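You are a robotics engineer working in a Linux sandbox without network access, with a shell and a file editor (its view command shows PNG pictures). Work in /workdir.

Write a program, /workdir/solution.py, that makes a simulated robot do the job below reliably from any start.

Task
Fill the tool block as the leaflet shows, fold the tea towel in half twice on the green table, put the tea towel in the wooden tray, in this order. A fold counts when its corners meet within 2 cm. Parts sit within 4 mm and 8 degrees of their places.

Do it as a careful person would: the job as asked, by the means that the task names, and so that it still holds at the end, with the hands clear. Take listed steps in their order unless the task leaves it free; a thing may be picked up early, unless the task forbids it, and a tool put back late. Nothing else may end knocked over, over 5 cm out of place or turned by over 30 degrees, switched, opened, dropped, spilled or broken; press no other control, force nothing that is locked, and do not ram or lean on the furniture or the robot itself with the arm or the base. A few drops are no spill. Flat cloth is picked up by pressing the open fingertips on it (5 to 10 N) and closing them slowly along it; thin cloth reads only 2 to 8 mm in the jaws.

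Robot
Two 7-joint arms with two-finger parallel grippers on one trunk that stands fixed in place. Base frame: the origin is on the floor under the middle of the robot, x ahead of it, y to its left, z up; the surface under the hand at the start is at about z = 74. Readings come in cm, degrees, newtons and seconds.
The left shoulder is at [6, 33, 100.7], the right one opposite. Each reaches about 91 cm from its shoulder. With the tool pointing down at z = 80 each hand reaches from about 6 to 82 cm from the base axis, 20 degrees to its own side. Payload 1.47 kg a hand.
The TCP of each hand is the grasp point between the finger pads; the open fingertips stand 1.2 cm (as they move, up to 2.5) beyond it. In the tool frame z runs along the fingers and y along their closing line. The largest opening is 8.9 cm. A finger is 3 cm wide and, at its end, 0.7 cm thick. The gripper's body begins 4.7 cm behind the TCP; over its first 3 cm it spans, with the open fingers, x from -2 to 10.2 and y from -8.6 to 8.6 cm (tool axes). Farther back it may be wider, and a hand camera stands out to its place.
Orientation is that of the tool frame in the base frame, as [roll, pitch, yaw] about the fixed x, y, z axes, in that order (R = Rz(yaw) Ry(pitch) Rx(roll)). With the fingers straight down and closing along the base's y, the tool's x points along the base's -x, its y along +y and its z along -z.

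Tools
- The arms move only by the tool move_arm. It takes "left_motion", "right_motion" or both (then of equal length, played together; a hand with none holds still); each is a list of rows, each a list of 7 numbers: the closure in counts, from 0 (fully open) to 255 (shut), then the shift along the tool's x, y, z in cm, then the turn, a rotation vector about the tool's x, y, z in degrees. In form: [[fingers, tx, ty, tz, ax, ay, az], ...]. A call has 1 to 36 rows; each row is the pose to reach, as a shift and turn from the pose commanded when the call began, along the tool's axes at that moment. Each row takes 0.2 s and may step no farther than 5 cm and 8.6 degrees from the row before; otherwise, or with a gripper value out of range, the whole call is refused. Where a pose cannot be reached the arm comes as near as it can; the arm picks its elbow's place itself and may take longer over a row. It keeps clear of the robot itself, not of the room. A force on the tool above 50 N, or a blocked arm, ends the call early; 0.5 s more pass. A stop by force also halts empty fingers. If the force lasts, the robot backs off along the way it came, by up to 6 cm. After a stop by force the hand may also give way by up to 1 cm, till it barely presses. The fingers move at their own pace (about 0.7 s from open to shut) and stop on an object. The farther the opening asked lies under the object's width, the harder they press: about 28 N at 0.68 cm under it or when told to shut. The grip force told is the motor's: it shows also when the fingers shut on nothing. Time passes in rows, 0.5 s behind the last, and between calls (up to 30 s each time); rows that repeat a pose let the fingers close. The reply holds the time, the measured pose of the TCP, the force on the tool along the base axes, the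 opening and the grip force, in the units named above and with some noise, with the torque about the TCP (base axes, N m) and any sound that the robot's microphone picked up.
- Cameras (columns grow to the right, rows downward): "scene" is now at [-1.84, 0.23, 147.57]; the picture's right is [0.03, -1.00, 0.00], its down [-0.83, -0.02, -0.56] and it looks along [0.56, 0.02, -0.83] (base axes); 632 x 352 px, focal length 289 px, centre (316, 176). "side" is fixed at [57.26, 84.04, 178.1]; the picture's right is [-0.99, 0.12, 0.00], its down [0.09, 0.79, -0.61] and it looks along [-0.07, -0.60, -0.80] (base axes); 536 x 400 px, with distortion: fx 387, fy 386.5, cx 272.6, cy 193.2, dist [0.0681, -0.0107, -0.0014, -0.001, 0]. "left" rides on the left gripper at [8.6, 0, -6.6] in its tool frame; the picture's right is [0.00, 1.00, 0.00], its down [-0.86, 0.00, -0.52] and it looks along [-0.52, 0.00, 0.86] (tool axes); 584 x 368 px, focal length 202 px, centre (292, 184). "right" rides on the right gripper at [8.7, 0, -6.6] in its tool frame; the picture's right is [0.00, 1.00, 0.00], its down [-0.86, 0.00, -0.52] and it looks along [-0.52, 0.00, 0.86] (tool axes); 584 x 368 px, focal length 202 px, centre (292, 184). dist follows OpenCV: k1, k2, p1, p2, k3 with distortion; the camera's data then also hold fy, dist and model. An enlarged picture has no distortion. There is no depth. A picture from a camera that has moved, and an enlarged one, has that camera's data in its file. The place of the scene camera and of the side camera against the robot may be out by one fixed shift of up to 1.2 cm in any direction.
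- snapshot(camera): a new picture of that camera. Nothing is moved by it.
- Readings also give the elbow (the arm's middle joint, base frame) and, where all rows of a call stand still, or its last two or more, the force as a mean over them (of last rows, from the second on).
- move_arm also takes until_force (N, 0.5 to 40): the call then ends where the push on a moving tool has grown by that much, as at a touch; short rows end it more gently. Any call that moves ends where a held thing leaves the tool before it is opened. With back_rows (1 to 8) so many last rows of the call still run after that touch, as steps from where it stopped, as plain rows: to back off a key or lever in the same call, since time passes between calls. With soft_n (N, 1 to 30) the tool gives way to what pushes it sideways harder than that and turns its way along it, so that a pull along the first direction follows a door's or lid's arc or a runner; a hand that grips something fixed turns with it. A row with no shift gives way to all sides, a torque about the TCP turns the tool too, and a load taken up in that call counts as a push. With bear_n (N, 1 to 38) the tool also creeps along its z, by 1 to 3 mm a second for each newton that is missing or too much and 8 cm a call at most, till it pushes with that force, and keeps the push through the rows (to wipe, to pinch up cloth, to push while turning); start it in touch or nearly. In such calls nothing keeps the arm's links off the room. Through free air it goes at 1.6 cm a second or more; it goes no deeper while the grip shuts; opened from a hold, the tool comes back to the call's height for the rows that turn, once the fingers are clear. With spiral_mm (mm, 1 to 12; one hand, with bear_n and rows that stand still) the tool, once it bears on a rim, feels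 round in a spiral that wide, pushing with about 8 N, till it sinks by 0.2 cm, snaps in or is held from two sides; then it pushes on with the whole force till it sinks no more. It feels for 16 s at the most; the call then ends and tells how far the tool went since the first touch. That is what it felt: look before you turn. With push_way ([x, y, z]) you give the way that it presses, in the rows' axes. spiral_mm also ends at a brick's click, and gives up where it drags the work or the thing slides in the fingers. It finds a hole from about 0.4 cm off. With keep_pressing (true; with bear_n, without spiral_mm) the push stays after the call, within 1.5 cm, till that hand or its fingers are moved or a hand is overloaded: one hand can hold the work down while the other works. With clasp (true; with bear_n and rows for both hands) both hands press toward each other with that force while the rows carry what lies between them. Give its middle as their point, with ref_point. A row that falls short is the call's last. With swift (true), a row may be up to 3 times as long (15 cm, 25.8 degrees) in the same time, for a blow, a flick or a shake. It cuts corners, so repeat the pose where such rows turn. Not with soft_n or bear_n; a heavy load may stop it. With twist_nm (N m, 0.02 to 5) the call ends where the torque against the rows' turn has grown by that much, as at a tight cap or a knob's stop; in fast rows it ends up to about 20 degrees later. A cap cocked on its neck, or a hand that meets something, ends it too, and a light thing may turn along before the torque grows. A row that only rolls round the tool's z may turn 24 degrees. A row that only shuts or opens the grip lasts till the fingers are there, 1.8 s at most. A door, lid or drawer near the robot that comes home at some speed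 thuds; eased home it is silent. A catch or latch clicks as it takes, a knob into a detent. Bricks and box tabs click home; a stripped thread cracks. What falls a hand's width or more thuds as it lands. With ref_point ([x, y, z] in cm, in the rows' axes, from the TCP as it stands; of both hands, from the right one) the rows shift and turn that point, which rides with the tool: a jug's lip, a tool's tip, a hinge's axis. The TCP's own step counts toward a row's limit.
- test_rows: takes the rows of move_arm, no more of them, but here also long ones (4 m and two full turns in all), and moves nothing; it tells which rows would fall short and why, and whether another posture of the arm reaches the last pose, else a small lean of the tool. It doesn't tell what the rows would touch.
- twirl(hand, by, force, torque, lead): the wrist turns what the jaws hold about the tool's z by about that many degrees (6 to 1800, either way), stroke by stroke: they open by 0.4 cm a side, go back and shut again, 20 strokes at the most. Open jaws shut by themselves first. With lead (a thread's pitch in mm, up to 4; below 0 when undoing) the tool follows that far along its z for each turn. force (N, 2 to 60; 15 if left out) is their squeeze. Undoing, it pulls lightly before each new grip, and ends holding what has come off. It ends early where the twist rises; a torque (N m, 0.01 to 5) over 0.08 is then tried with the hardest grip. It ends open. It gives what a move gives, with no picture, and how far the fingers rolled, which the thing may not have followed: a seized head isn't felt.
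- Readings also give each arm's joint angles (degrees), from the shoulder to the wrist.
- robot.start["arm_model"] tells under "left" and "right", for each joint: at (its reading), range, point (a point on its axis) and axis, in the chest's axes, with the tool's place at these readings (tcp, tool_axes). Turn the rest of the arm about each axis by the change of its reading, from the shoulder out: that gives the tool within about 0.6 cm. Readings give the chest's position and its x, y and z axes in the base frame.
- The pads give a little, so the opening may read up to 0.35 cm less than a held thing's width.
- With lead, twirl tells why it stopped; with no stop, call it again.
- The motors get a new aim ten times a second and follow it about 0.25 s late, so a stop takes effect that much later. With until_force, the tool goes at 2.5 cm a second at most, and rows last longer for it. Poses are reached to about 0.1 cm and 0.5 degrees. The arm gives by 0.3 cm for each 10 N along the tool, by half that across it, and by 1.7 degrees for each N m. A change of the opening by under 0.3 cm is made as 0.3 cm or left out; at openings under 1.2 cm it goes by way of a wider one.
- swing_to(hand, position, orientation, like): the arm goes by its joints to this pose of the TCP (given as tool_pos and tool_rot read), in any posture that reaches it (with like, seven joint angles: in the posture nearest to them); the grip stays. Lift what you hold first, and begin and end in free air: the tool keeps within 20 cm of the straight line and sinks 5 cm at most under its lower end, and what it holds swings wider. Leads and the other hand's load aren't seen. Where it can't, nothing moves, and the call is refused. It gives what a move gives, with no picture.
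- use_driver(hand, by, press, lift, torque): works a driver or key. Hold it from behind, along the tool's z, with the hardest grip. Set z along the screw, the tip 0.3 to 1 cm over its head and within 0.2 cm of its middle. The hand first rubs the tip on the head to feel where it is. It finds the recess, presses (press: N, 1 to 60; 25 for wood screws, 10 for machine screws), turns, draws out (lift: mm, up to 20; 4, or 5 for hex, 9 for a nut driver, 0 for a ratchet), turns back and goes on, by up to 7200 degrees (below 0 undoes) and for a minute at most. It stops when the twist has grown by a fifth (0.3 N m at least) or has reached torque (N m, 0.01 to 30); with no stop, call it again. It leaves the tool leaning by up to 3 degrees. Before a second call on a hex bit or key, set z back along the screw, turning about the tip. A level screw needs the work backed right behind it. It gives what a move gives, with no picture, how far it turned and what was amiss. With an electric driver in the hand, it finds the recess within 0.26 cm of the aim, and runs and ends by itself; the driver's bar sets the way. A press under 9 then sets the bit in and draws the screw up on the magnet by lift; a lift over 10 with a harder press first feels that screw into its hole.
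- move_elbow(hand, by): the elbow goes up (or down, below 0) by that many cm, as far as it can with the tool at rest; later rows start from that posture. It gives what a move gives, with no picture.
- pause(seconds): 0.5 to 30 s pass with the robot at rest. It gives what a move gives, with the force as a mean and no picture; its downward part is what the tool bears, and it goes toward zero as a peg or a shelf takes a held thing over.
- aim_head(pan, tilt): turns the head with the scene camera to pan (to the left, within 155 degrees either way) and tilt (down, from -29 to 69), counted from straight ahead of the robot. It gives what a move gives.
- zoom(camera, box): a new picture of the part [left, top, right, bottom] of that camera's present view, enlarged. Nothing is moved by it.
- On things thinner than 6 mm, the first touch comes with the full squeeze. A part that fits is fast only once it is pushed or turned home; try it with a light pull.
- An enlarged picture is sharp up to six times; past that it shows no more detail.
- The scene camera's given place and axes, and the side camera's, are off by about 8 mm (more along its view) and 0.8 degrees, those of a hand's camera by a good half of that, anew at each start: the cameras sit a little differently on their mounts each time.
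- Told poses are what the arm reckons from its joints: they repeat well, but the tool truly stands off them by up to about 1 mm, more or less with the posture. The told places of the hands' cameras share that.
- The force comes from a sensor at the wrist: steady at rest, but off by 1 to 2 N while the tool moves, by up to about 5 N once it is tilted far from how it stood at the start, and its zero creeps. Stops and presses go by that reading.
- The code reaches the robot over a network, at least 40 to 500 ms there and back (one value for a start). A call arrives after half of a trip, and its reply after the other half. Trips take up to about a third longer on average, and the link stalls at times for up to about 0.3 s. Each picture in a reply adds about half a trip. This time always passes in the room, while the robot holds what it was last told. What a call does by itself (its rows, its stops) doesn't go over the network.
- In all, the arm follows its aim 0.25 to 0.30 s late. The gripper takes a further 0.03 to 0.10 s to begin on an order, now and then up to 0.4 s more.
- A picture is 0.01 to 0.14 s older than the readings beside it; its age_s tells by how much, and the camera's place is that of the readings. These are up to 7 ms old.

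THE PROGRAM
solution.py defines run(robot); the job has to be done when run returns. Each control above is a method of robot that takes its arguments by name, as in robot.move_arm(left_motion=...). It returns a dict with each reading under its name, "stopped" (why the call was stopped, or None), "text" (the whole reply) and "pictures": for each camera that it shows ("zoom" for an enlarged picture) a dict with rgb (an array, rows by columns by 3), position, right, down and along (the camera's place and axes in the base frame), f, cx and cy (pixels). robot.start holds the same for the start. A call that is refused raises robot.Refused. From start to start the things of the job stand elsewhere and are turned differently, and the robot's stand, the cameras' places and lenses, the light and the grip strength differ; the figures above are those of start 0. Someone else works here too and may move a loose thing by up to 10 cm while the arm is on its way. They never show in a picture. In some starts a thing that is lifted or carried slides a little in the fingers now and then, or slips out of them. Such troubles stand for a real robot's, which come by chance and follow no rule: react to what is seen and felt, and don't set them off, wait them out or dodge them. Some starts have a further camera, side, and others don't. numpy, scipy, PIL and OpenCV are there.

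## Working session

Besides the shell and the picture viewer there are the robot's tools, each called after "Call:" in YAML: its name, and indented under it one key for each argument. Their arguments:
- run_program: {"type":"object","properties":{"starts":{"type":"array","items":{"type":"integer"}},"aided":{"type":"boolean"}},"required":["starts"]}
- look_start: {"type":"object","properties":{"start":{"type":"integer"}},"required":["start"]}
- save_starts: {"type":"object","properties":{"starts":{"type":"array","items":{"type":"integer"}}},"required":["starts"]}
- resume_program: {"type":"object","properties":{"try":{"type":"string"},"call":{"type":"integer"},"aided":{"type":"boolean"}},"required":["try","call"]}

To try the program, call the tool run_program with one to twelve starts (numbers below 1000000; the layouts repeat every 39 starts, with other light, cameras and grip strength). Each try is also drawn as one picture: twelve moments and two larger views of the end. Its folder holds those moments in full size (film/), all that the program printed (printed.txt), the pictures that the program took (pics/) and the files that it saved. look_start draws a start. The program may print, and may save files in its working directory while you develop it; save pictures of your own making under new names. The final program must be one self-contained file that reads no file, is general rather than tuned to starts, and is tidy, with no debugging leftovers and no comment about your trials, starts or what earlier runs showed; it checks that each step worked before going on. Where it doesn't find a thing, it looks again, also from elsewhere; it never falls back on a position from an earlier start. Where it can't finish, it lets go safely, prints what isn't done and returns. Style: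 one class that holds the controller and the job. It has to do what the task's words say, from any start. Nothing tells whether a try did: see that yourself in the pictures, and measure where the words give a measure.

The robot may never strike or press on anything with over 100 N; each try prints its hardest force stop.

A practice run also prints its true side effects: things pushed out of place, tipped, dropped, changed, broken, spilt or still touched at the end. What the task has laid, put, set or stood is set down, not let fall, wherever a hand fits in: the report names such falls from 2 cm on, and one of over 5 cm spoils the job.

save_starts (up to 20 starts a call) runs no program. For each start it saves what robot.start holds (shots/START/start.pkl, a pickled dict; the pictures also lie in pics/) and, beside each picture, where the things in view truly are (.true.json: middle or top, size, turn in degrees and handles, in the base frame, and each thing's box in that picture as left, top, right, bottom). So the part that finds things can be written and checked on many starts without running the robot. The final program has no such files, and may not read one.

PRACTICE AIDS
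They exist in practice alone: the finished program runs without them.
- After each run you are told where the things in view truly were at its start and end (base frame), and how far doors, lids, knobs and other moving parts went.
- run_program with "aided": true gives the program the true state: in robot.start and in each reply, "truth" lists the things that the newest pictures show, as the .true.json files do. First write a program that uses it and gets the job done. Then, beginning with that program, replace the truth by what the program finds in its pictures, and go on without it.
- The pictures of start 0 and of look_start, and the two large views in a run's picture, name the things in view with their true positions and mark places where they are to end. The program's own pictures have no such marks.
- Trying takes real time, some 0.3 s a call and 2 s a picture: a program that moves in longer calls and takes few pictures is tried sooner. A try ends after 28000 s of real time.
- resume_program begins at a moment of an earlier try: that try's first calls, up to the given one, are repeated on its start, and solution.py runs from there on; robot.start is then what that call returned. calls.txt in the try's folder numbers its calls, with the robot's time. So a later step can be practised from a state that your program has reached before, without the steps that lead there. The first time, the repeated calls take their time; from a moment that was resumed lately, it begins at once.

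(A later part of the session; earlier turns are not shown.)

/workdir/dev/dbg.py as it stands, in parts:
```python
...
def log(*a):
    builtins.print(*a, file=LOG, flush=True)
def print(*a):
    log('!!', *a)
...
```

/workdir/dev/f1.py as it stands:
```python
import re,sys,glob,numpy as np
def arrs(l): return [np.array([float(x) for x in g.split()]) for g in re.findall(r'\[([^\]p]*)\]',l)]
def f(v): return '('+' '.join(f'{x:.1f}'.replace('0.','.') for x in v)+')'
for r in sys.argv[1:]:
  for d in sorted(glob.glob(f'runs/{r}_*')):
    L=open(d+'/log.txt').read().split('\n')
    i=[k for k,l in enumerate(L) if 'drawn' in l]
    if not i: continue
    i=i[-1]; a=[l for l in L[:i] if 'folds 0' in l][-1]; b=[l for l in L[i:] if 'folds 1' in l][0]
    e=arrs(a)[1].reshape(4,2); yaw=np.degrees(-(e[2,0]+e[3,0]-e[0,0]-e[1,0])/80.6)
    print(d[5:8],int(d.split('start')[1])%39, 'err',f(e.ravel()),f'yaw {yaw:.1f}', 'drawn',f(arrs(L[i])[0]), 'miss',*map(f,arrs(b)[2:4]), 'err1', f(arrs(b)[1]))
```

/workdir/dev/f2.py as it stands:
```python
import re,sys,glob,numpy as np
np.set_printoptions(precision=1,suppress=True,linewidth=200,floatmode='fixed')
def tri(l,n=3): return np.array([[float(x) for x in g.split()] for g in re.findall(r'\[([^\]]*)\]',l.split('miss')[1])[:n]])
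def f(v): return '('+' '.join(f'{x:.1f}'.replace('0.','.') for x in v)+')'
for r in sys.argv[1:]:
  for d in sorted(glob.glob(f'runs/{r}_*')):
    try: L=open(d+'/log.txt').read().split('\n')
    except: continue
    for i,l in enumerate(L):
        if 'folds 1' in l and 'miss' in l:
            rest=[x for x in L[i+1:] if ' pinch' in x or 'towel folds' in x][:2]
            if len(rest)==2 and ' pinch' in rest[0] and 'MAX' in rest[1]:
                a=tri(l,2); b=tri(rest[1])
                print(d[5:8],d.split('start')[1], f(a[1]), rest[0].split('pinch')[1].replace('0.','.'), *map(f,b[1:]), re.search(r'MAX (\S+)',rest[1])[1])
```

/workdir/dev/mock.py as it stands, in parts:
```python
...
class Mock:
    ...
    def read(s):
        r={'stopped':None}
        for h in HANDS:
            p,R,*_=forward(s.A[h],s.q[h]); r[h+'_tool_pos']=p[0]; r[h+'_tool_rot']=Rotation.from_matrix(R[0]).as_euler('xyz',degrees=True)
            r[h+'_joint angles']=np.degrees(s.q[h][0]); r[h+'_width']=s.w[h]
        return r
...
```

```bash
cd /workdir && python dev/f1.py 096; python dev/f2.py 096; grep -h "MAX" runs/096_*/log.txt | sed 's/.*miss//' | cut -c1-110; echo; python dev/f2.py 073 075 071
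```

```text
096 20 err (-.1 .4 .1 .4 .1 -.1 -.0 -.1) yaw -0.1 drawn (1.6 .0 1.0 -.2) miss (.0 .5 .8) (-.4 -.2 .5) err1 (-.1 .4 -.1 .1)
096 34 err (-.1 .5 -.1 .3 .2 -.3 .1 -.1) yaw -0.4 drawn (.8 .5 1.4 .4) miss (.3 .4 1.8) (-1.6 -.6 .6) err1 (-.1 .0 -1.3 -.1)
096 0 err (-.3 .3 -.4 .5 -.2 -.2 -.1 -.2) yaw -0.3 drawn (1.8 .2 1.9 .2) miss (.4 .3 .9) (-.6 -.4 .2) err1 (-.2 .4 -.8 -.2)
096 2 err (.1 .5 -.0 .4 .2 -.1 .3 -.3) yaw -0.3 drawn (1.1 .3 1.5 .2) miss (.4 .3 1.1) (-1.2 -.5 .4) err1 (.3 .3 -.7 -.3)
096 4 err (.2 .5 -.3 .6 -.1 .1 .0 -.1) yaw 0.0 drawn (6.2 .1 6.2 .1) miss (.3 .1 .3) (-.6 -.4 .3) err1 (.1 .6 -.4 .1)
096 6 err (-.4 .4 -.1 .4 .0 -.1 .1 -.0) yaw -0.4 drawn (7.5 .0 7.7 .0) miss (.4 .2 .9) (-.8 -.2 .7) err1 (-.1 .5 -.6 -.0)
096 9 err (.4 .5 .2 .6 .3 .2 .2 -.3) yaw 0.1 drawn (1.3 .1 1.3 .1) miss (.2 .4 .8) (-.5 -.4 .8) err1 (.4 .6 -.1 .0)
096 10 err (-.0 .5 -.2 .2 .1 -.2 .2 -.2) yaw -0.4 drawn (2.5 .3 3.0 .2) miss (.5 -.1 .8) (-1.2 -.4 .5) err1 (-.1 .1 -.9 -.1)
096 11 err (.2 .4 .4 .5 .2 .0 .1 -.2) yaw 0.2 drawn (1.3 .0 1.2 .0) miss (.2 .4 .9) (-.8 -.3 .5) err1 (.3 .5 -.7 -.0)
096 17 err (.3 .6 .2 .3 .3 -.0 .1 -.2) yaw 0.1 drawn (3.1 .1 3.2 .0) miss (.2 .4 .9) (-.6 -.3 .6) err1 (.0 .4 -.3 -.2)
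096 18 err (-.2 .6 -.3 .5 -.2 -.1 -.2 -.1) yaw -0.1 drawn (6.9 -.5 7.1 -.5) miss (.2 .5 .7) (.1 -.2 .9) err1 (-.2 .5 .0 .0)
096 20 err (-.1 .4 -.2 .4 .1 -.1 .2 .1) yaw -0.4 drawn (1.1 .0 1.1 -.1) miss (.3 .4 .9) (-.6 -.1 .4) err1 (-.3 .5 -.6 -.0)
096 27320 (-.4 -.2 .5)  [] [.76] (-.5 -.6 .4) (-.2 .4 1.2) 1.32
096 27334 (-1.6 -.6 .6)  [] [.58] (-.2 -1.3 .4) (1.0 -.1 1.7) 2.14
096 27339 (-.6 -.4 .2)  [] [.69] (-.1 -1.0 .4) (.3 .1 1.6) 1.68
096 27341 (-1.2 -.5 .4)  [] [.72] (-.5 -.8 .3) (.3 .2 1.3) 1.62
096 27343 (-.6 -.4 .3)  [] [.68] (-.3 -.7 .3) (.2 .3 1.4) 1.57
096 27345 (-.8 -.2 .7)  [] [.7] (-.4 -.8 .3) (.2 .3 1.5) 1.73
096 27348 (-.5 -.4 .8)  [] [.72] (-.4 -.9 .3) (.0 .0 1.0) 1.40
096 27349 (-1.2 -.4 .5)  [] [.68] (-.5 -1.1 .3) (.4 -.1 1.4) 1.79
096 27350 (-.8 -.3 .5)  [] [.65] (-.1 -.7 .4) (.5 .3 1.5) 1.61
096 27356 (-.6 -.3 .6)  [] [.76] (-.3 -.8 .4) (-.1 .1 1.2) 1.27
096 27357 (.1 -.2 .9)  [] [.72] (-.7 -.7 .4) (-.5 .3 1.2) 1.44
096 27359 (-.6 -.1 .4)  [] [.73] (-.3 -.9 .5) (-.0 .4 1.6) 1.73
 [0.01 0.5  0.2 ] [-0.51 -0.59  0.4 ] [-0.19  0.4   1.2 ] MAX 1.32 top 2.5 tray err [ 0.4 -0.2 -0.2] off [ 22.
 [0.02 0.4  0.2 ] [-0.54 -0.67  0.3 ] [-0.27  0.52  1.2 ] MAX 1.51 top 2.2 tray err [ 0.2 -0.2 -0.2] off [  7.
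 [0.02 0.4  0.2 ] [-0.54 -0.67  0.3 ] [-0.27  0.52  1.2 ] MAX 1.51 top 2.2 tray err [ 0.1 -0.   0.4] off [-27.
 [0.1 0.3 0.2] [-0.1  0.3  0.3] [0.09 0.9  1.  ] MAX 1.35 top 2.9 tray err [ 0.1 -0.   0.4] off [ 0.8 -0.3]
 [0.1  0.35 0.2 ] [-0.12  0.38  0.3 ] [0.11 0.98 1.  ] MAX 1.40 top 2.9 tray err [ 0.1  0.  -0.2] off [ 0.8 -0
 [-0.01  0.2   0.2 ] [-0.23 -1.31  0.4 ] [ 1.01 -0.15  1.7 ] MAX 2.14 top 3.4 tray err [ 0.3 -0.4 -0.7] off [ 
 [-0.09  0.2   0.1 ] [-0.35 -1.29  0.3 ] [ 0.89 -0.23  1.6 ] MAX 2.08 top 3.3 tray err [-0.1 -0.4 -0.7] off [ 
 [-0.09  0.2   0.1 ] [-0.35 -1.29  0.3 ] [ 0.89 -0.23  1.6 ] MAX 2.08 top 3.3 tray err [-0.1 -0.4 -0.1] off [-
 [0.09 0.11 0.2 ] [ 0.18 -0.58  0.4 ] [1.5 0.1 1.4] MAX 2.05 top 3.1 tray err [ 0.1 -0.  -0.1] off [0.5 0.3]
 [0.19 0.12 0.2 ] [ 0.15 -0.59  0.4 ] [1.6  0.05 1.4 ] MAX 2.13 top 3.2 tray err [-0.1 -0.  -0.6] off [0.5 0.4
 [0.4 0.2 0.2] [-0.1 -1.   0.4] [0.3 0.1 1.6] MAX 1.68 top 3.1 tray err [ 0.1 -0.1  0.1] off [ 28.4 -16.1]
 [0.4 0.3 0.2] [-0.1 -1.   0.3] [0.2 0.3 1.6] MAX 1.86 top 2.1 tray err [-0.1  0.1  0.1] off [  9.6 -27.7]
 [0.4 0.3 0.2] [-0.1 -1.   0.3] [0.2 0.3 1.6] MAX 1.86 top 2.1 tray err [-0.2  0.  -0.3] off [-27.9   0.5]
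 [0.3  0.09 0.2 ] [ 0.79 -0.24  0.3 ] [1.03 0.75 1.5 ] MAX 1.97 top 3.7 tray err [-0.4  0.  -0.3] off [ 0.6 -1
 [0.35 0.21 0.2 ] [ 0.79 -0.18  0.2 ] [1.03 0.73 1.5 ] MAX 1.96 top 3.7 tray err [-0.2  0.2  0.3] off [ 0.7 -1
 [0.3 0.2 0.2] [-0.49 -0.81  0.3 ] [0.3 0.2 1.3] MAX 1.62 top 2.4 tray err [-0. -0.  0.] off [ 15.2 -22.6]
 [0.41 0.28 0.2 ] [-0.43 -0.68  0.3 ] [0.22 0.49 1.3 ] MAX 1.67 top 2.3 tray err [-0. -0.  0.] off [ -0.9 -28.
 [0.41 0.28 0.2 ] [-0.43 -0.68  0.3 ] [0.22 0.49 1.3 ] MAX 1.67 top 2.3 tray err [ 0.3 -0.1 -0.2] off [-28.8  
 [0.4  0.11 0.2 ] [ 0.3  -0.09  0.3 ] [0.66 2.01 1.4 ] MAX 2.54 top 3.2 tray err [ 0.3 -0.1 -0.2] off [ 0.5 -0
 [0.5  0.11 0.2 ] [ 0.3  -0.09  0.3 ] [0.66 2.01 1.4 ] MAX 2.54 top 3.2 tray err [ 0.1  0.  -0.1] off [ 0.5 -0
 [0.4 0.1 0.2] [-0.3 -0.7  0.3] [0.2 0.3 1.4] MAX 1.57 top 2.4 tray err [ 0.2  0.2 -0. ] off [ -4.  -26.9]
 [0.4  0.08 0.2 ] [-0.33 -0.69  0.3 ] [0.02 0.5  1.4 ] MAX 1.66 top 2.3 tray err [ 0.2  0.2 -0. ] off [ -9.8 -
 [0.4  0.08 0.2 ] [-0.33 -0.69  0.3 ] [0.02 0.5  1.4 ] MAX 1.66 top 2.3 tray err [0.1 0.3 0. ] off [-28.6   0.
 [0.5 0.1 0.2] [0.4 0.4 0.4] [0.69 1.8  1.1 ] MAX 2.22 top 3.1 tray err [0.1 0.1 0. ] off [ 0.6 -0.7]
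 [0.44 0.07 0.2 ] [0.47 0.48 0.3 ] [0.68 1.78 1.1 ] MAX 2.20 top 3.1 tray err [0.2 0.2 1.4] off [ 0.6 -0.6]
 [0.3  0.11 0.2 ] [-0.37 -0.82  0.3 ] [0.19 0.31 1.5 ] MAX 1.73 top 2.4 tray err [0.1 0.2 0.1] off [  7.2 -28.
 [0.62 0.26 0.8 ] [ 0.27 -0.42  2.3 ] [1.03 0.43 2.6 ] MAX 2.83 top 3.8 tray err [ 0.1 -0.   0.1] off [-11.2 -
 [0.62 0.26 0.8 ] [ 0.27 -0.42  2.3 ] [1.03 0.43 2.6 ] MAX 2.83 top 3.8 tray err [ 0.  -0.1 -0.2] off [-29.   
 [0.11 0.3  0.2 ] [-0.39  0.31  0.3 ] [-0.43  2.21  0.8 ] MAX 2.39 top 3.2 tray err [ 0.   0.1 -0.2] off [ 0.4
 [0.07 0.41 0.2 ] [-0.38  0.39  0.3 ] [-0.45  2.17  0.8 ] MAX 2.36 top 3.2 tray err [-0.1  0.1  0.2] off [ 0.4
 [0.08 0.4  0.2 ] [-0.36 -0.92  0.3 ] [0. 0. 1.] MAX 1.40 top 2.2 tray err [ 0.5 -0.   0.3] off [  7.  -27.4]
 [0.02 0.5  0.2 ] [-0.53 -0.78  0.3 ] [-0.28  0.51  1.  ] MAX 1.49 top 2.3 tray err [ 0.5 -0.2  0.3] off [-11.
 [0.02 0.5  0.2 ] [-0.53 -0.78  0.3 ] [-0.28  0.51  1.  ] MAX 1.49 top 2.3 tray err [0.4 0.3 0.4] off [-28.   
 [0.29 0.22 0.2 ] [-0.11  0.09  0.3 ] [0.04 1.1  0.8 ] MAX 1.36 top 2.9 tray err [0.4 0.1 0.4] off [0.8 0.1]
 [0.16 0.16 0.2 ] [-0.19  0.07  0.3 ] [-0.05  1.08  0.8 ] MAX 1.34 top 2.9 tray err [ 0.2  0.1 -0.3] off [0.9 
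 [ 0.41 -0.07  0.1 ] [-0.51 -1.15  0.3 ] [ 0.41 -0.07  1.4 ] MAX 1.79 top 3.8 tray err [ 0.5 -0.4  0.1] off [ 
 [ 0.19 -0.11  0.1 ] [ 0.73 -0.96  0.1 ] [ 0.3  -0.02  2.3 ] MAX 2.43 top 3.5 tray err [ 0.1 -0.4  0.1] off [ 
 [ 0.19 -0.11  0.1 ] [ 0.73 -0.96  0.1 ] [ 0.3  -0.02  2.3 ] MAX 2.43 top 3.5 tray err [ 0.1 -0.3  0. ] off [-
 [ 0.31 -0.19  0.1 ] [ 0.11 -0.4   0.2 ] [0.66 1.22 1.3 ] MAX 2.03 top 3.4 tray err [ 0.1 -0.1  0. ] off [ 0.3
 [ 0.27 -0.17  0.1 ] [ 0.13 -0.34  0.2 ] [0.59 1.2  1.3 ] MAX 1.94 top 3.4 tray err [ 0. -0.  0.] off [ 0.4 -0
 [0.1 0.3 0.2] [-0.09 -0.7   0.4 ] [0.5 0.3 1.5] MAX 1.61 top 2.4 tray err [0.3 0.  0.6] off [ -2.6 -27.2]
 [0.11 0.3  0.2 ] [-0.13 -0.69  0.4 ] [0.42 0.48 1.6 ] MAX 1.77 top 2.3 tray err [0.5 0.  0.6] off [-10.8 -26.
 [0.11 0.3  0.2 ] [-0.13 -0.69  0.4 ] [0.42 0.48 1.6 ] MAX 1.77 top 2.3 tray err [0.5 0.  1. ] off [-28.3   0.
 [0.1 0.2 0.2] [0.4  0.09 0.2 ] [0.82 1.49 1.5 ] MAX 2.27 top 3.2 tray err [0.3 0.  0. ] off [ 0.9 -0.2]
 [0.17 0.15 0.2 ] [0.45 0.03 0.2 ] [0.88 1.37 1.5 ] MAX 2.21 top 3.2 tray err [ 0.2  0.1 -0.1] off [ 0.9 -0.2]
 [0.18 0.31 0.2 ] [-0.34 -0.83  0.4 ] [-0.11  0.09  1.2 ] MAX 1.27 top 2.3 tray err [ 0.5 -0.1 -0.5] off [ 14.
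 [0.12 0.4  0.2 ] [-0.33 -0.79  0.4 ] [-0.3   0.11  1.1 ] MAX 1.28 top 2.2 tray err [ 0.3 -0.1 -0.5] off [  2.
 [0.12 0.4  0.2 ] [-0.33 -0.79  0.4 ] [-0.3   0.11  1.1 ] MAX 1.28 top 2.2 tray err [ 0.3 -0.2  0.1] off [-29.
 [0.3 0.1 0.2] [ 0.2 -0.1  0.3] [0.49 0.51 1.1 ] MAX 1.31 top 2.8 tray err [ 0.3 -0.   0.1] off [ 0.9 -0.5]
 [0.29 0.14 0.2 ] [ 0.21 -0.08  0.3 ] [0.44 0.56 1.1 ] MAX 1.31 top 2.8 tray err [ 0.2  0.1 -0.3] off [ 0.9 -0
 [0.17 0.41 0.2 ] [-0.65 -0.74  0.4 ] [-0.52  0.27  1.2 ] MAX 1.44 top 2.4 tray err [ 0.2 -0.   0.4] off [ 27.
 [0.15 0.59 0.9 ] [-0.81 -0.13  1.6 ] [-0.51  1.05  2.5 ] MAX 2.76 top 3.6 tray err [ 0.  -0.   0.4] off [ 13.
 [0.15 0.59 0.9 ] [-0.81 -0.13  1.6 ] [-0.51  1.05  2.5 ] MAX 2.76 top 3.6 tray err [-0.1  0.2  0. ] off [-27.
 [0.09 0.5  0.2 ] [-0.61  0.58  0.3 ] [-0.64  1.58  0.9 ] MAX 1.93 top 2.9 tray err [-0.1  0.   0. ] off [ 0.7
 [0.03 0.58 0.2 ] [-0.6  0.7  0.3] [-0.67  1.68  0.9 ] MAX 2.02 top 2.9 tray err [-0.1  0.1  0.7] off [ 0.7 -0
 [0.2 0.3 0.2] [-0.3 -0.9  0.5] [-0.   0.4  1.6] MAX 1.73 top 2.4 tray err [ 0.2 -0.1 -0.4] off [ 22.6 -20.1]
 [0.11 0.29 0.2 ] [-0.44 -0.78  0.4 ] [-0.08  0.5   1.5 ] MAX 1.73 top 2.2 tray err [ 0.2 -0.1 -0.4] off [  7.
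 [0.11 0.29 0.2 ] [-0.44 -0.78  0.4 ] [-0.08  0.5   1.5 ] MAX 1.73 top 2.2 tray err [-0.  -0.2  0. ] off [-27.
 [0.2 0.2 0.2] [0.  0.2 0.3] [0.21 1.2  1.3 ] MAX 1.78 top 3.1 tray err [ 0.2 -0.2  0. ] off [ 0.9 -0.3]
 [0.26 0.18 0.2 ] [-0.06  0.19  0.3 ] [0.1  1.07 1.3 ] MAX 1.69 top 3.1 tray err [-0.  -0.1 -0.1] off [ 0.9 -0

073 27317 (-.3 .0 .7)  [] [.73] (-.6 -.8 .2) (-.3 .3 1.3) 1.58
073 27319 (-.6 -.2 .3)  [] [.68] (-.5 -.8 .4) (-.1 .1 1.2) 1.32
073 27320 (-.5 -.2 .6)  [] [.72] (-.7 -.9 .4) (-.2 .0 1.2) 1.51
073 27323 (-.7 -.3 .4)  [] [.76] (-1.2 -.9 .1) (-.0 -1.6 1.0) 1.96
073 27324 (-.6 -.2 .4)  [] [.68] (-.7 -.8 .3) (.1 -1.1 1.2) 1.78
073 27327 (-.7 -.2 .2)  [] [.72] (-.5 -.8 .4) (.1 .3 1.4) 1.60
073 27328 (-.2 .0 .2)  [] [.64] (-.9 -1.0 .1) (-.3 -1.2 1.1) 1.93
073 27329 (-.7 -.2 .2)  [] [.72] (-.5 -.7 .3) (.5 -1.3 1.2) 1.81
073 27332 (-.5 -.2 .4)  [] [.69] (-.5 -.8 .3) (.0 -.6 1.5) 1.64
073 27333 (-.7 -.5 .3)  [] [.82] (-.1 -.4 .3) (.3 .4 1.1) 1.21
073 27334 (-.5 -.2 .4)  [] [.68] (-.9 -1.2 .0) (.0 -1.7 1.0) 2.23
075 27317 (-.4 -.2 .7)  [] [.73] (-.5 -.8 .3) (-.2 -.0 1.2) 1.49
075 27320 (-.5 -.2 .5)  [] [.72] (-.4 -1.4 .0) (.1 -1.4 1.1) 2.01
075 27323 (-.5 -.1 .6)  [] [.72] (-.7 -.7 .4) (-.3 .4 1.4) 1.54
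075 27328 (-3.2 -.7 .5)  [] [.69] (-.3 -.9 .0) (2.4 .4 1.8) 4.04
075 27333 (-.6 -.3 .4)  [] [.7] (-1.1 -.9 .2) (.2 -1.5 1.1) 2.06
075 27334 (-1.4 .7 .9)  [] [.61] (-1.8 -1.5 -.6) (.2 -1.4 1.1) 4.07
071 27302 (-.6 -.3 .3)  [] [.72] (-1.1 -.7 .3) (-.3 -1.0 1.2) 1.79
071 27307 (-.7 -.3 .3)  [] [.72] (-.8 -1.0 .3) (.0 -1.2 1.4) 1.92
071 27309 (-.7 -.3 .5)  [] [.72] (-.6 -.8 .4) (-.1 -.1 1.2) 1.40
071 27312 (-1.1 -.4 .5)  [] [.65] (-1.3 -1.1 .0) (.1 -1.6 1.1) 2.16
071 27316 (-.6 -.3 .2)  [] [.68] (-1.1 -1.1 .1) (.1 -1.6 1.0) 2.10
071 27318 (-.5 -.2 .4)  [] [.72] (-.8 -1.2 .0) (-.4 -1.0 1.2) 1.82
071 27322 (-1.1 -.5 .4)  [] [.71] (-.9 -1.1 .3) (.3 -1.7 .9) 2.03
071 27325 (-.7 -.3 .4)  [] [.75] (-.8 -.8 .3) (-.3 .1 1.3) 1.58
071 27326 (-.7 -.4 .3)  [] [.8] (-1.1 -1.1 .1) (-.1 -1.6 .6) 1.91
071 27330 (-.4 -.1 .6)  [] [.73] (-.9 -1.0 .2) (-.6 -.2 1.0) 1.66
071 27331 (-.3 -.2 .3)  [] [.73] (-.4 -.9 .3) (-.3 .1 1.3) 1.46
071 27337 (-.5 -.3 .3)  [] [.68] (-1.0 -.8 .3) (-.7 .1 1.1) 1.64
```

```bash
cd /workdir && cat dev/exp_r.py; cat dev/resume.py
```

```text
def MAIN(s):
    hands = HANDS if s.pose('left')[0][2] < TABLE + 8 else ['right']
    y = s.pose('right')[1][:, 1] * (1, 1, 0); inward = unit(y * np.sign(y @ (-X if len(hands) == 2 else -Y)))
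    t0 = s.tc(); F = np.array([np.cross(Z, inward), -inward, Z]).T; o = t0[0] * (1, 1, 0) + TABLE * Z
    def state(tag, pic=False):
        t = s.tc(); tips = [((s.pose(h)[0] + s.pose(h)[1][:, 2] * fingertip(s.width(h)) - o) @ F)[1:].round(1) for h in hands]
        log(f"{tag:7} w {s.width('right'):.1f} tip", *tips, 'c', *[((q - o) @ F).round(1) for q in t])
        if pic:
            for h in hands: s.robot.snapshot(camera=h)
    for h in hands: s.opening[h] = 0.0
    VARIANT(s, hands, inward, state)
def base(s, hands, inward, state):
    state('start', 1)
    s.opening.update(dict.fromkeys(hands, np.linspace(1.5, RELEASE, 5)))
    s.send({hand: [s.pose(hand)] * 5 for hand in hands}); state('open', 1)
    ways = {h: stroke_way(s.pose(h), inward, 7, 0.3 if len(hands) == 2 else 0.5, 0) for h in hands}
    for k in range(4):
        s.glide({h: [(w[0], w[1], between(w[1], w[2], 1, 1, 2)[0], w[2])[k]] for h, w in ways.items()}, 0.7); state('stroke', k in (1, 2, 3))
    s.lift_off(hands); state('lift')
def arc(points):
    def variant(s, hands, inward, state):
        state('start')
        s.opening.update(dict.fromkeys(hands, np.linspace(1.5, RELEASE, 5)))
        s.send({hand: [s.pose(hand)] * 5 for hand in hands}); state('open')
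        p0 = {h: s.pose(h) for h in hands}
        for a, u in points:
            s.glide({h: [shifted(p, a * inward + u * Z)] for h, p in p0.items()}, 0.7); state('stroke')
        s.lift_off(hands); state('lift')
    return variant
def keep(points, pics=()):
    """points: (opening, advance of the trailing finger, fingertip height)"""
    def variant(s, hands, inward, state):
        state('start')
        tip = {h: (s.pose(h)[0] + s.pose(h)[1][:, 2] * fingertip(s.width(h))) for h in hands}; ax = {h: s.pose(h)[1] for h in hands}
        last = np.array([0, 0, tip['right'][2] - TABLE])
        for k, pt in enumerate(points):
            n = max(int(np.ceil(max(abs(pt[0] - last[0]) / 0.7, abs(pt[1] + pt[0] / 2 - last[1] - last[0] / 2) / 0.7))), 1)
            rows = [*np.linspace(last, pt, n + 1)[1:], np.array(pt)]; last = np.array(pt)
            for h in hands: s.opening[h] = np.array([r[0] for r in rows])
            s.send({h: [tip_pose(tip[h] * (1, 1, 0) + (TABLE + z) * Z + (a + w / 2) * inward, ax[h], w) for w, a, z in rows] for h in hands}); state('step', k in pics)
        s.lift_off(hands); state('lift')
    return variant
def lead(points, pics=()):
    """points: (opening, advance of the leading fingertip, its height, forward tilt, convergence)"""
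    def variant(s, hands, inward, state):
        state('start')
        tip = {h: (s.pose(h)[0] + s.pose(h)[1][:, 2] * fingertip(s.width(h))) for h in hands}; ax = {h: s.pose(h)[1] for h in hands}
        last = np.array([0, 0, tip['right'][2] - TABLE, 0, 0]); side = np.cross(Z, inward)
        def pose(h, w, a, z, t, c):
            R = turn(side, t)
            return tip_pose(tip[h] * (1, 1, 0) + (TABLE + z) * Z + a * inward - R @ inward * w / 2 + c * side * np.sign(side[1]) * -s.arms[h].side, R @ ax[h], w)
        for k, pt in enumerate(points):
            n = max(int(np.ceil(np.max(abs(pt - last) / (0.7, 0.7, 0.7, 5, 0.7)))), 1)
            rows = [*np.linspace(last, pt, n + 1)[1:], np.array(pt)]; last = np.array(pt)
            for h in hands: s.opening[h] = np.array([r[0] for r in rows])
            s.send({h: [pose(h, *r) for r in rows] for h in hands}); state('step', k in pics)
        s.lift_off(hands); state('lift')
    return variant
def fold(conv_mid, conv_end, length=20.1):
    def variant(s, hands, inward, state):
        side = np.cross(Z, inward); side = side * np.sign(side[1]); ways = {}
        for h in hands:
            p, R = s.pose(h); sd = s.arms[h].side; start = (p + R[:, 2] * fingertip(0)) * (1, 1, 0) + TABLE * Z
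            end = start + inward * (length + 0.5 + 0.95 - 0.15 * sd) - 0.65 * side - conv_end * sd * side
            w = fold_way(start, end, 10, 1.2, R)
            ways[h] = [shifted(q, -k * conv_mid * sd * side) for q, k in zip(w, (.5, 1, 1, 1, .5, 0))]
        s.glide({h: w[:3] for h, w in ways.items()}, 1.5); state('top', 1)
        s.glide({h: w[3:] for h, w in ways.items()}, 1.5)
        base(s, hands, inward, state)
    return variant
def spread(back=5.0, rise=0.55, wide=8.4, pics=True, press=5):
    def variant(s, hands, inward, state):
        state('start')
        base_z = 0.42 if len(hands) == 2 else 0.84
        tip = {h: (s.pose(h)[0] + s.pose(h)[1][:, 2] * fingertip(s.width(h))) * (1, 1, 0) + TABLE * Z for h in hands}; ax = {h: s.pose(h)[1] for h in hands}
        s.opening.update(dict.fromkeys(hands, np.linspace(1.5, RELEASE, 5)))
        s.send({hand: [s.pose(hand)] * 5 for hand in hands}); state('open')
        edges = {h: Record(spot=tip[h] - back * inward + base_z * Z, inward=-inward, axes=ax[h], step=rise) for h in hands}
        def pose(h, w):
            e = edges[h]; tilt = np.clip(np.arcsin(rise / (w + 0.7)), 0, 0.26); R = turn(np.cross(inward, Z), np.degrees(tilt))
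            return tip_pose(e.spot + R @ inward * (w / 2 + 0.35), R @ e.axes, w)
        s.glide({h: [shifted(s.pose(h), 2.5 * Z)] for h in hands}, 1.5)
        s.opening.update(dict.fromkeys(hands, 1.3))
        s.glide({h: [shifted(pose(h, 1.3), 3 * Z)] for h in hands}, 1.0)
        sunk = s.press_on({h: pose(h, 1.3) for h in hands}, press); state('press', pics)
        for ws in np.array_split(np.linspace(1.3, wide, 17)[1:], 4 if pics else 1):
            s.opening.update(dict.fromkeys(hands, ws))
            s.send({h: [shifted(pose(h, w), s.pose(h)[0][2] * Z - pose(h, s.width(h))[0][2] * Z) for w in ws] for h in hands}, bear_n=press); state('spread', pics)
        s.lift_off(hands); state('lift', pics)
    return variant
def watch(stretch=0, height=10, length=20.1):
    def variant(s, hands, inward, state):
        side = np.cross(Z, inward); side = side * np.sign(side[1]); ways = {}
        state('drawn')
        if stretch: s.glide({h: [shifted(s.pose(h), stretch * s.arms[h].side * side)] for h in hands}, 0.3); state('stretch', 1)
        for h in hands:
            p, R = s.pose(h); sd = s.arms[h].side; start = (p + R[:, 2] * fingertip(0)) * (1, 1, 0) + TABLE * Z
            end = start + inward * (length + 0.5 + 0.95 - 0.15 * sd) - 0.65 * side + (0.15 - stretch) * sd * side
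            ways[h] = fold_way(start, end, height, 1.2, R)
        for a, b in ((0, 1), (1, 2), (2, 3), (3, 6)):
            s.glide({h: w[a:b] for h, w in ways.items()}, 1.5); state('arch', 1)
        s.opening.update(dict.fromkeys(hands, np.linspace(1.5, RELEASE, 5)))
        s.send({hand: [s.pose(hand)] * 5 for hand in hands}); state('open')
    return variant

MODEL = {'left': {'at': [76.05, -22.1, -65.59, 118.24, -21.04, 72.41, -161.21], 'range': [[-175.0, 175.0], [-116.0, 118.0], [-175.0, 175.0], [-3.0, 181.0], [-175.0, 175.0], [-95.0, 178.0], [-175.0, 175.0]], 'point': [[6.0, 33.0, 0.0], [6.0, 33.0, 0.0], [3.34, 43.7, 27.15], [8.47, 42.9, 27.96], [42.35, 34.33, 24.53], [42.35, 34.33, 24.53], [49.55, 31.88, 14.84]], 'axis': [[0.0, 0.0, -1.0], [0.9705, 0.2411, 0.0], [0.0907, -0.3651, -0.9265], [0.1978, 0.9184, -0.3426], [-0.9028, 0.3068, 0.3015], [0.3217, 0.9468, -0.0002], [-0.0007, 0.0005, 1.0]], 'slides': [False, False, False, False, False, False, False], 'tcp': [49.56, 31.87, -0.14], 'tool_axes': [[-1.0, -0.0004, -0.0007], [-0.0004, 1.0, -0.0005], [0.0007, -0.0005, -1.0]]}, 'right': {'at': [60.46, -21.44, -21.35, 116.56, -7.68, 83.6, -138.74], 'range': [[-175.0, 175.0], [-116.0, 118.0], [-175.0, 175.0], [-3.0, 181.0], [-175.0, 175.0], [-95.0, 178.0], [-175.0, 175.0]], 'point': [[6.0, -33.0, 0.0], [6.0, -33.0, 0.0], [0.72, -42.32, 27.27], [4.63, -39.3, 29.06], [31.51, -17.03, 32.86], [31.51, -17.03, 32.86], [37.22, -12.01, 23.16]], 'axis': [[0.0, 0.0, 1.0], [-0.87, 0.4931, 0.0], [-0.1802, -0.318, 0.9308], [-0.6432, 0.754, 0.133], [0.7462, 0.6563, -0.1118], [-0.6604, 0.7509, 0.0003], [-0.0005, 0.0, -1.0]], 'slides': [False, False, False, False, False, False, False], 'tcp': [37.21, -12.01, 8.18], 'tool_axes': [[-1.0, -0.0012, 0.0005], [-0.0012, 1.0, 0.0], [-0.0005,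 0.0, -1.0]]}}
CHEST = [-0.0, -0.0, 100.7]
_run = run
def run(robot):
    st = robot.start
    st.setdefault('arm_model', MODEL); st.setdefault('chest position', CHEST)
    st['pictures'] = dict(st.get('pictures') or {})
    for h in HANDS:
        if h not in st['pictures']:
            r = robot.snapshot(camera=h); st['pictures'][h] = r['pictures'][h]
            if r.get('truth'): st['truth'] = list(st.get('truth') or []) + r['truth']
    _run(robot)
```

```bash
cd /workdir && cat > dev/f3.py <<'EOF'
import re,sys,glob,numpy as np
def tri(l,n=3): return np.array([[float(x) for x in g.split()] for g in re.findall(r'\[([^\]]*)\]',l.split('miss')[1])[:n]])
def f(v): return '('+' '.join(f'{x:4.1f}' for x in v)+')'
for r in sys.argv[1:]:
  for d in sorted(glob.glob(f'runs/{r}_*')):
    try: L=open(d+'/log.txt').read().split('\n')
    except: continue
    M=[i for i,l in enumerate(L) if 'MAX' in l]
    P=[i for i,l in enumerate(L) if ' pinch' in l]
    if not M or not P or M[-1]<P[-1] or M[0]>P[-1]: continue
    a=L[max(i for i in M if i<P[-1])]; b=L[M[-1]]
    mx=lambda l: re.search(r'MAX (\S+)',l)[1]
    print(d[5:8],d.split('start')[1], f(tri(L[M[0]])[2]), mx(L[M[0]]),'|',f(tri(a)[2]), L[P[-1]].split('[]')[1], f(tri(b)[2]), f'd {tri(b)[2][1]-tri(a)[2][1]:4.1f}', mx(b), re.search(r'off \[([^\]]*)',a)[1], re.search(r'top (\S+)',b)[1])
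EOF
python dev/f3.py 071 073 096
```

```text
071 27302 (-0.3 -1.0  1.2) 1.79 | (-0.4 -0.9  1.2)  [0.8] ( 0.2  0.3  1.2) d  1.2 1.25 -26.5  -0.  2.8
071 27307 ( 0.0 -1.2  1.4) 1.92 | ( 0.1 -0.9  1.5)  [0.79] ( 0.3  0.2  1.3) d  1.1 1.36 -26.1   0.8 2.7
071 27309 (-0.1 -0.1  1.2) 1.40 | (-0.2  0.0  1.2)  [0.8] ( 0.9  0.7  1.2) d  0.7 1.67 -27.2   0.8 3.2
071 27312 ( 0.1 -1.6  1.1) 2.16 | (-0.3 -1.0  1.3)  [0.76] (-0.8  0.4  1.1) d  1.4 1.76 -27.2  -0.5 2.7
071 27316 ( 0.1 -1.6  1.0) 2.10 | ( 0.0 -1.4  1.1)  [0.76] ( 0.4 -0.2  1.2) d  1.2 1.27 -26.6  -0.1 2.9
071 27318 (-0.4 -1.0  1.2) 1.82 | (-0.5 -0.9  1.3)  [0.68] (-0.6 -0.4  1.2) d  0.5 1.81 -27.3  -0.5 3.2
071 27322 ( 0.3 -1.7  0.9) 2.03 | ( 0.3 -1.6  0.9)  [0.71] ( 0.8 -0.3  0.8) d  1.3 1.17 -27.3   0.3 2.7
071 27325 (-0.3  0.1  1.3) 1.58 | (-0.5  0.2  1.3)  [0.67] ( 0.3  1.2  1.1) d  0.9 1.63 -28.  -0. 3.2
071 27326 (-0.1 -1.6  0.6) 1.91 | ( 0.1 -1.5  0.8)  [1.16] ( 0.8 -0.5  0.9) d  1.1 1.29 -26.3   0.5 3.6
071 27330 (-0.6 -0.2  1.0) 1.66 | (-0.6 -0.1  1.1)  [0.73] (-0.9  0.5  1.0) d  0.5 1.41 -26.4   1.  2.8
071 27331 (-0.3  0.1  1.3) 1.46 | (-0.5  0.2  1.2)  [0.76] (-0.4  1.4  1.0) d  1.2 1.75 -27.6  -0.3 2.8
071 27337 (-0.7  0.1  1.1) 1.64 | (-0.9  0.4  1.2)  [0.68] (-0.4  0.8  1.1) d  0.4 1.42 -27.2   0.1 2.7
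073 27317 (-0.3  0.3  1.3) 1.58 | (-0.5  0.4  1.3)  [0.8] (-0.1  0.6  1.0) d  0.1 1.18 -28.1   2.2 3.0
073 27319 (-0.1  0.1  1.2) 1.32 | (-0.3  0.2  1.2)  [0.73] ( 0.5  0.8  1.1) d  0.6 1.45 -28.1  -0.1 3.1
073 27320 (-0.2  0.0  1.2) 1.51 | (-0.5  0.2  1.2)  [0.72] (-0.1  1.2  1.0) d  1.0 1.59 -28.5   0.2 3.0
073 27323 (-0.0 -1.6  1.0) 1.96 | (-0.1 -1.4  1.1)  [0.72] ( 0.3  0.1  1.1) d  1.4 1.15 -26.8   1.  2.7
073 27324 ( 0.1 -1.1  1.2) 1.78 | (-0.1 -0.9  1.1)  [0.71] ( 0.5  0.3  1.2) d  1.2 1.35 -28.2   1.1 2.8
073 27327 ( 0.1  0.3  1.4) 1.60 | (-0.1  0.5  1.5)  [0.87] ( 0.5  1.0  1.3) d  0.5 1.69 -28.1   0.3 3.1
073 27328 (-0.3 -1.2  1.1) 1.93 | (-0.5 -1.0  1.1)  [0.84] (-0.8  0.3  1.0) d  1.2 1.28 -27.2   0.8 2.9
073 27329 ( 0.5 -1.3  1.2) 1.81 | ( 0.4 -1.0  1.2)  [0.8] ( 0.7  0.4  1.1) d  1.4 1.36 -28.3   0.4 2.9
073 27332 ( 0.0 -0.6  1.5) 1.64 | (-0.0 -0.4  1.5)  [0.84] ( 0.3  0.6  1.4) d  1.0 1.54 -28.1   0.3 2.9
073 27333 ( 0.3  0.4  1.1) 1.21 | ( 0.2  0.5  1.0)  [0.7] ( 0.4  0.9  1.0) d  0.4 1.43 -28.6   0.3 3.2
073 27334 ( 0.0 -1.7  1.0) 2.23 | ( 0.0 -1.5  1.2)  [0.68] (-0.4  0.0  1.2) d  1.5 1.39 -28.2  -1.1 3.0
096 27320 (-0.2  0.4  1.2) 1.32 | (-0.3  0.5  1.2)  [0.64] ( 0.1  1.0  1.0) d  0.5 1.40 -27.6   0.5 2.9
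096 27334 ( 1.0 -0.1  1.7) 2.14 | ( 0.9 -0.2  1.6)  [0.65] ( 1.6  0.1  1.4) d  0.3 2.13 -27.7   1.1 3.2
096 27339 ( 0.3  0.1  1.6) 1.68 | ( 0.2  0.3  1.6)  [0.63] ( 1.0  0.7  1.5) d  0.4 1.96 -27.9   0.5 3.7
096 27341 ( 0.3  0.2  1.3) 1.62 | ( 0.2  0.5  1.3)  [0.79] ( 0.7  2.0  1.4) d  1.5 2.54 -28.8  -0.1 3.2
096 27343 ( 0.2  0.3  1.4) 1.57 | ( 0.0  0.5  1.4)  [0.85] ( 0.7  1.8  1.1) d  1.3 2.20 -28.6   0.9 3.1
096 27345 ( 0.2  0.3  1.5) 1.73 | ( 1.0  0.4  2.6)  [0.78] (-0.5  2.2  0.8) d  1.7 2.36 -29.    0.2 3.2
096 27348 ( 0.0  0.0  1.0) 1.40 | (-0.3  0.5  1.0)  [0.8] (-0.1  1.1  0.8) d  0.6 1.34 -28.    1.7 2.9
096 27349 ( 0.4 -0.1  1.4) 1.79 | ( 0.3 -0.0  2.3)  [0.78] ( 0.6  1.2  1.3) d  1.2 1.94 -27.8   0.9 3.4
096 27350 ( 0.5  0.3  1.5) 1.61 | ( 0.4  0.5  1.6)  [0.72] ( 0.9  1.4  1.5) d  0.9 2.21 -28.3   0.5 3.2
096 27356 (-0.1  0.1  1.2) 1.27 | (-0.3  0.1  1.1)  [0.76] ( 0.4  0.6  1.1) d  0.5 1.31 -29.1   0.3 2.8
096 27357 (-0.5  0.3  1.2) 1.44 | (-0.5  1.1  2.5)  [0.76] (-0.7  1.7  0.9) d  0.6 2.02 -27.8   0.2 2.9
096 27359 (-0.0  0.4  1.6) 1.73 | (-0.1  0.5  1.5)  [0.79] ( 0.1  1.1  1.3) d  0.6 1.69 -27.9   0.5 3.1
```

```bash
cd /workdir && ls runs/096_start27341/pics | tail -12; ls runs/096_start27341/film; cat dev/sheet.py; grep -n "" runs/096_start27341/log.txt | cut -c1-150 | tail -14
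```

```text
083_right.json
083_right.png
085_right.json
085_right.png
091_right.json
091_right.png
098_right.json
098_right.png
101_right.json
101_right.png
111_right.json
111_right.png
00_0s.png
01_13s.png
02_42s.png
03_54s.png
04_65s.png
05_86s.png
06_99s.png
07_119s.png
08_139s.png
09_155s.png
10_197s.png
11_214s.png
import sys,cv2,numpy as np,glob,json
d=sys.argv[1]; ims=[]
for n in sys.argv[2:]:
    f=glob.glob(f'runs/{d}/pics/{int(n):03d}_*.png')[0]; im=cv2.imread(f); j=json.load(open(f[:-3]+'json'))
    cv2.putText(im,f"{n} {f.split('_')[-1][:1]} {np.round(j['position'])}",(3,14),0,.5,(0,0,255),1); ims.append(cv2.resize(im,(584,368)))
cols=3 if len(ims)>4 else 2
ims+=[0*ims[0]]*(-len(ims)%cols)
cv2.imwrite('view/a.png',np.vstack([np.hstack(ims[i:i+cols]) for i in range(0,len(ims),cols)]))
4:[17 p4 t43]  drawn [1.1 0.3 1.5 0.2] 3.0
5:[25 p5 t65] towel folds 1 sides [14.  41.3 14.3 39.5] err [ 0.3  0.3 -0.7 -0.3] miss [0.4 0.3 1.1] [-1.2 -0.5  0.4]
6:[27 p5 t70]  swing right [ 0. -1. -1.  0.  1. -1. -1.]
7:[32 p6 t86]  pinch [] [0.72]
8:[39 p7 t104] towel folds 2 sides [14.4 21.  14.8 20.8] miss [0.3 0.2 0.2] [-0.49 -0.81  0.3 ] [0.3 0.2 1.3] MAX 1.62 top 2.4 tray err [-0. -0.  0.] 
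9:   [46] stopped: stopped in row 3 (right hand): the held thing left the tool; the commanded pose is now the measured one
10:[51 p9 t134] towel folds 2 sides [14.8 20.8 14.3 20.8] miss [0.41 0.28 0.2 ] [-0.43 -0.68  0.3 ] [0.22 0.49 1.3 ] MAX 1.67 top 2.3 tray err [-0. -0
11:[51 p9 t134]  tray [ 0.  0. 89.]
12:[62 p11 t155] towel folds 2 sides [15.  20.8 14.  20.8] miss [0.41 0.28 0.2 ] [-0.43 -0.68  0.3 ] [0.22 0.49 1.3 ] MAX 1.67 top 2.3 tray err [ 0.3 
13:[67 p12 t176]  pinch [] [0.79]
14:[75 p14 t192] towel folds 2 sides [14.  19.5 13.5 19.8] miss [0.4  0.11 0.2 ] [ 0.3  -0.09  0.3 ] [0.66 2.01 1.4 ] MAX 2.54 top 3.2 tray err [ 0.3 
15:[75 p14 t192]  tray [  0.1   0.  -88.8]
16:[86 p16 t214] towel folds 2 sides [19.5 13.8 20.3 14. ] miss [0.5  0.11 0.2 ] [ 0.3  -0.09  0.3 ] [0.66 2.01 1.4 ] MAX 2.54 top 3.2 tray err [ 0.1 
17:[86 p16 t214] END real 555 cpu 7
```

```bash
cd /workdir && ls runs/096_start27341/pics/*.png | xargs -n1 basename | tr '\n' ' '; python dev/sheet.py 096_start27341 83 91 98 101
```

```text
000_left.png 000_right.png 000_scene.png 000_side.png 002_zoom.png 004_zoom.png 009_right.png 016_right.png 034_right.png 039_right.png 054_right.png 056_right.png 069_right.png 071_right.png 083_right.png 085_right.png 091_right.png 098_right.png 101_right.png 111_right.png 
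```

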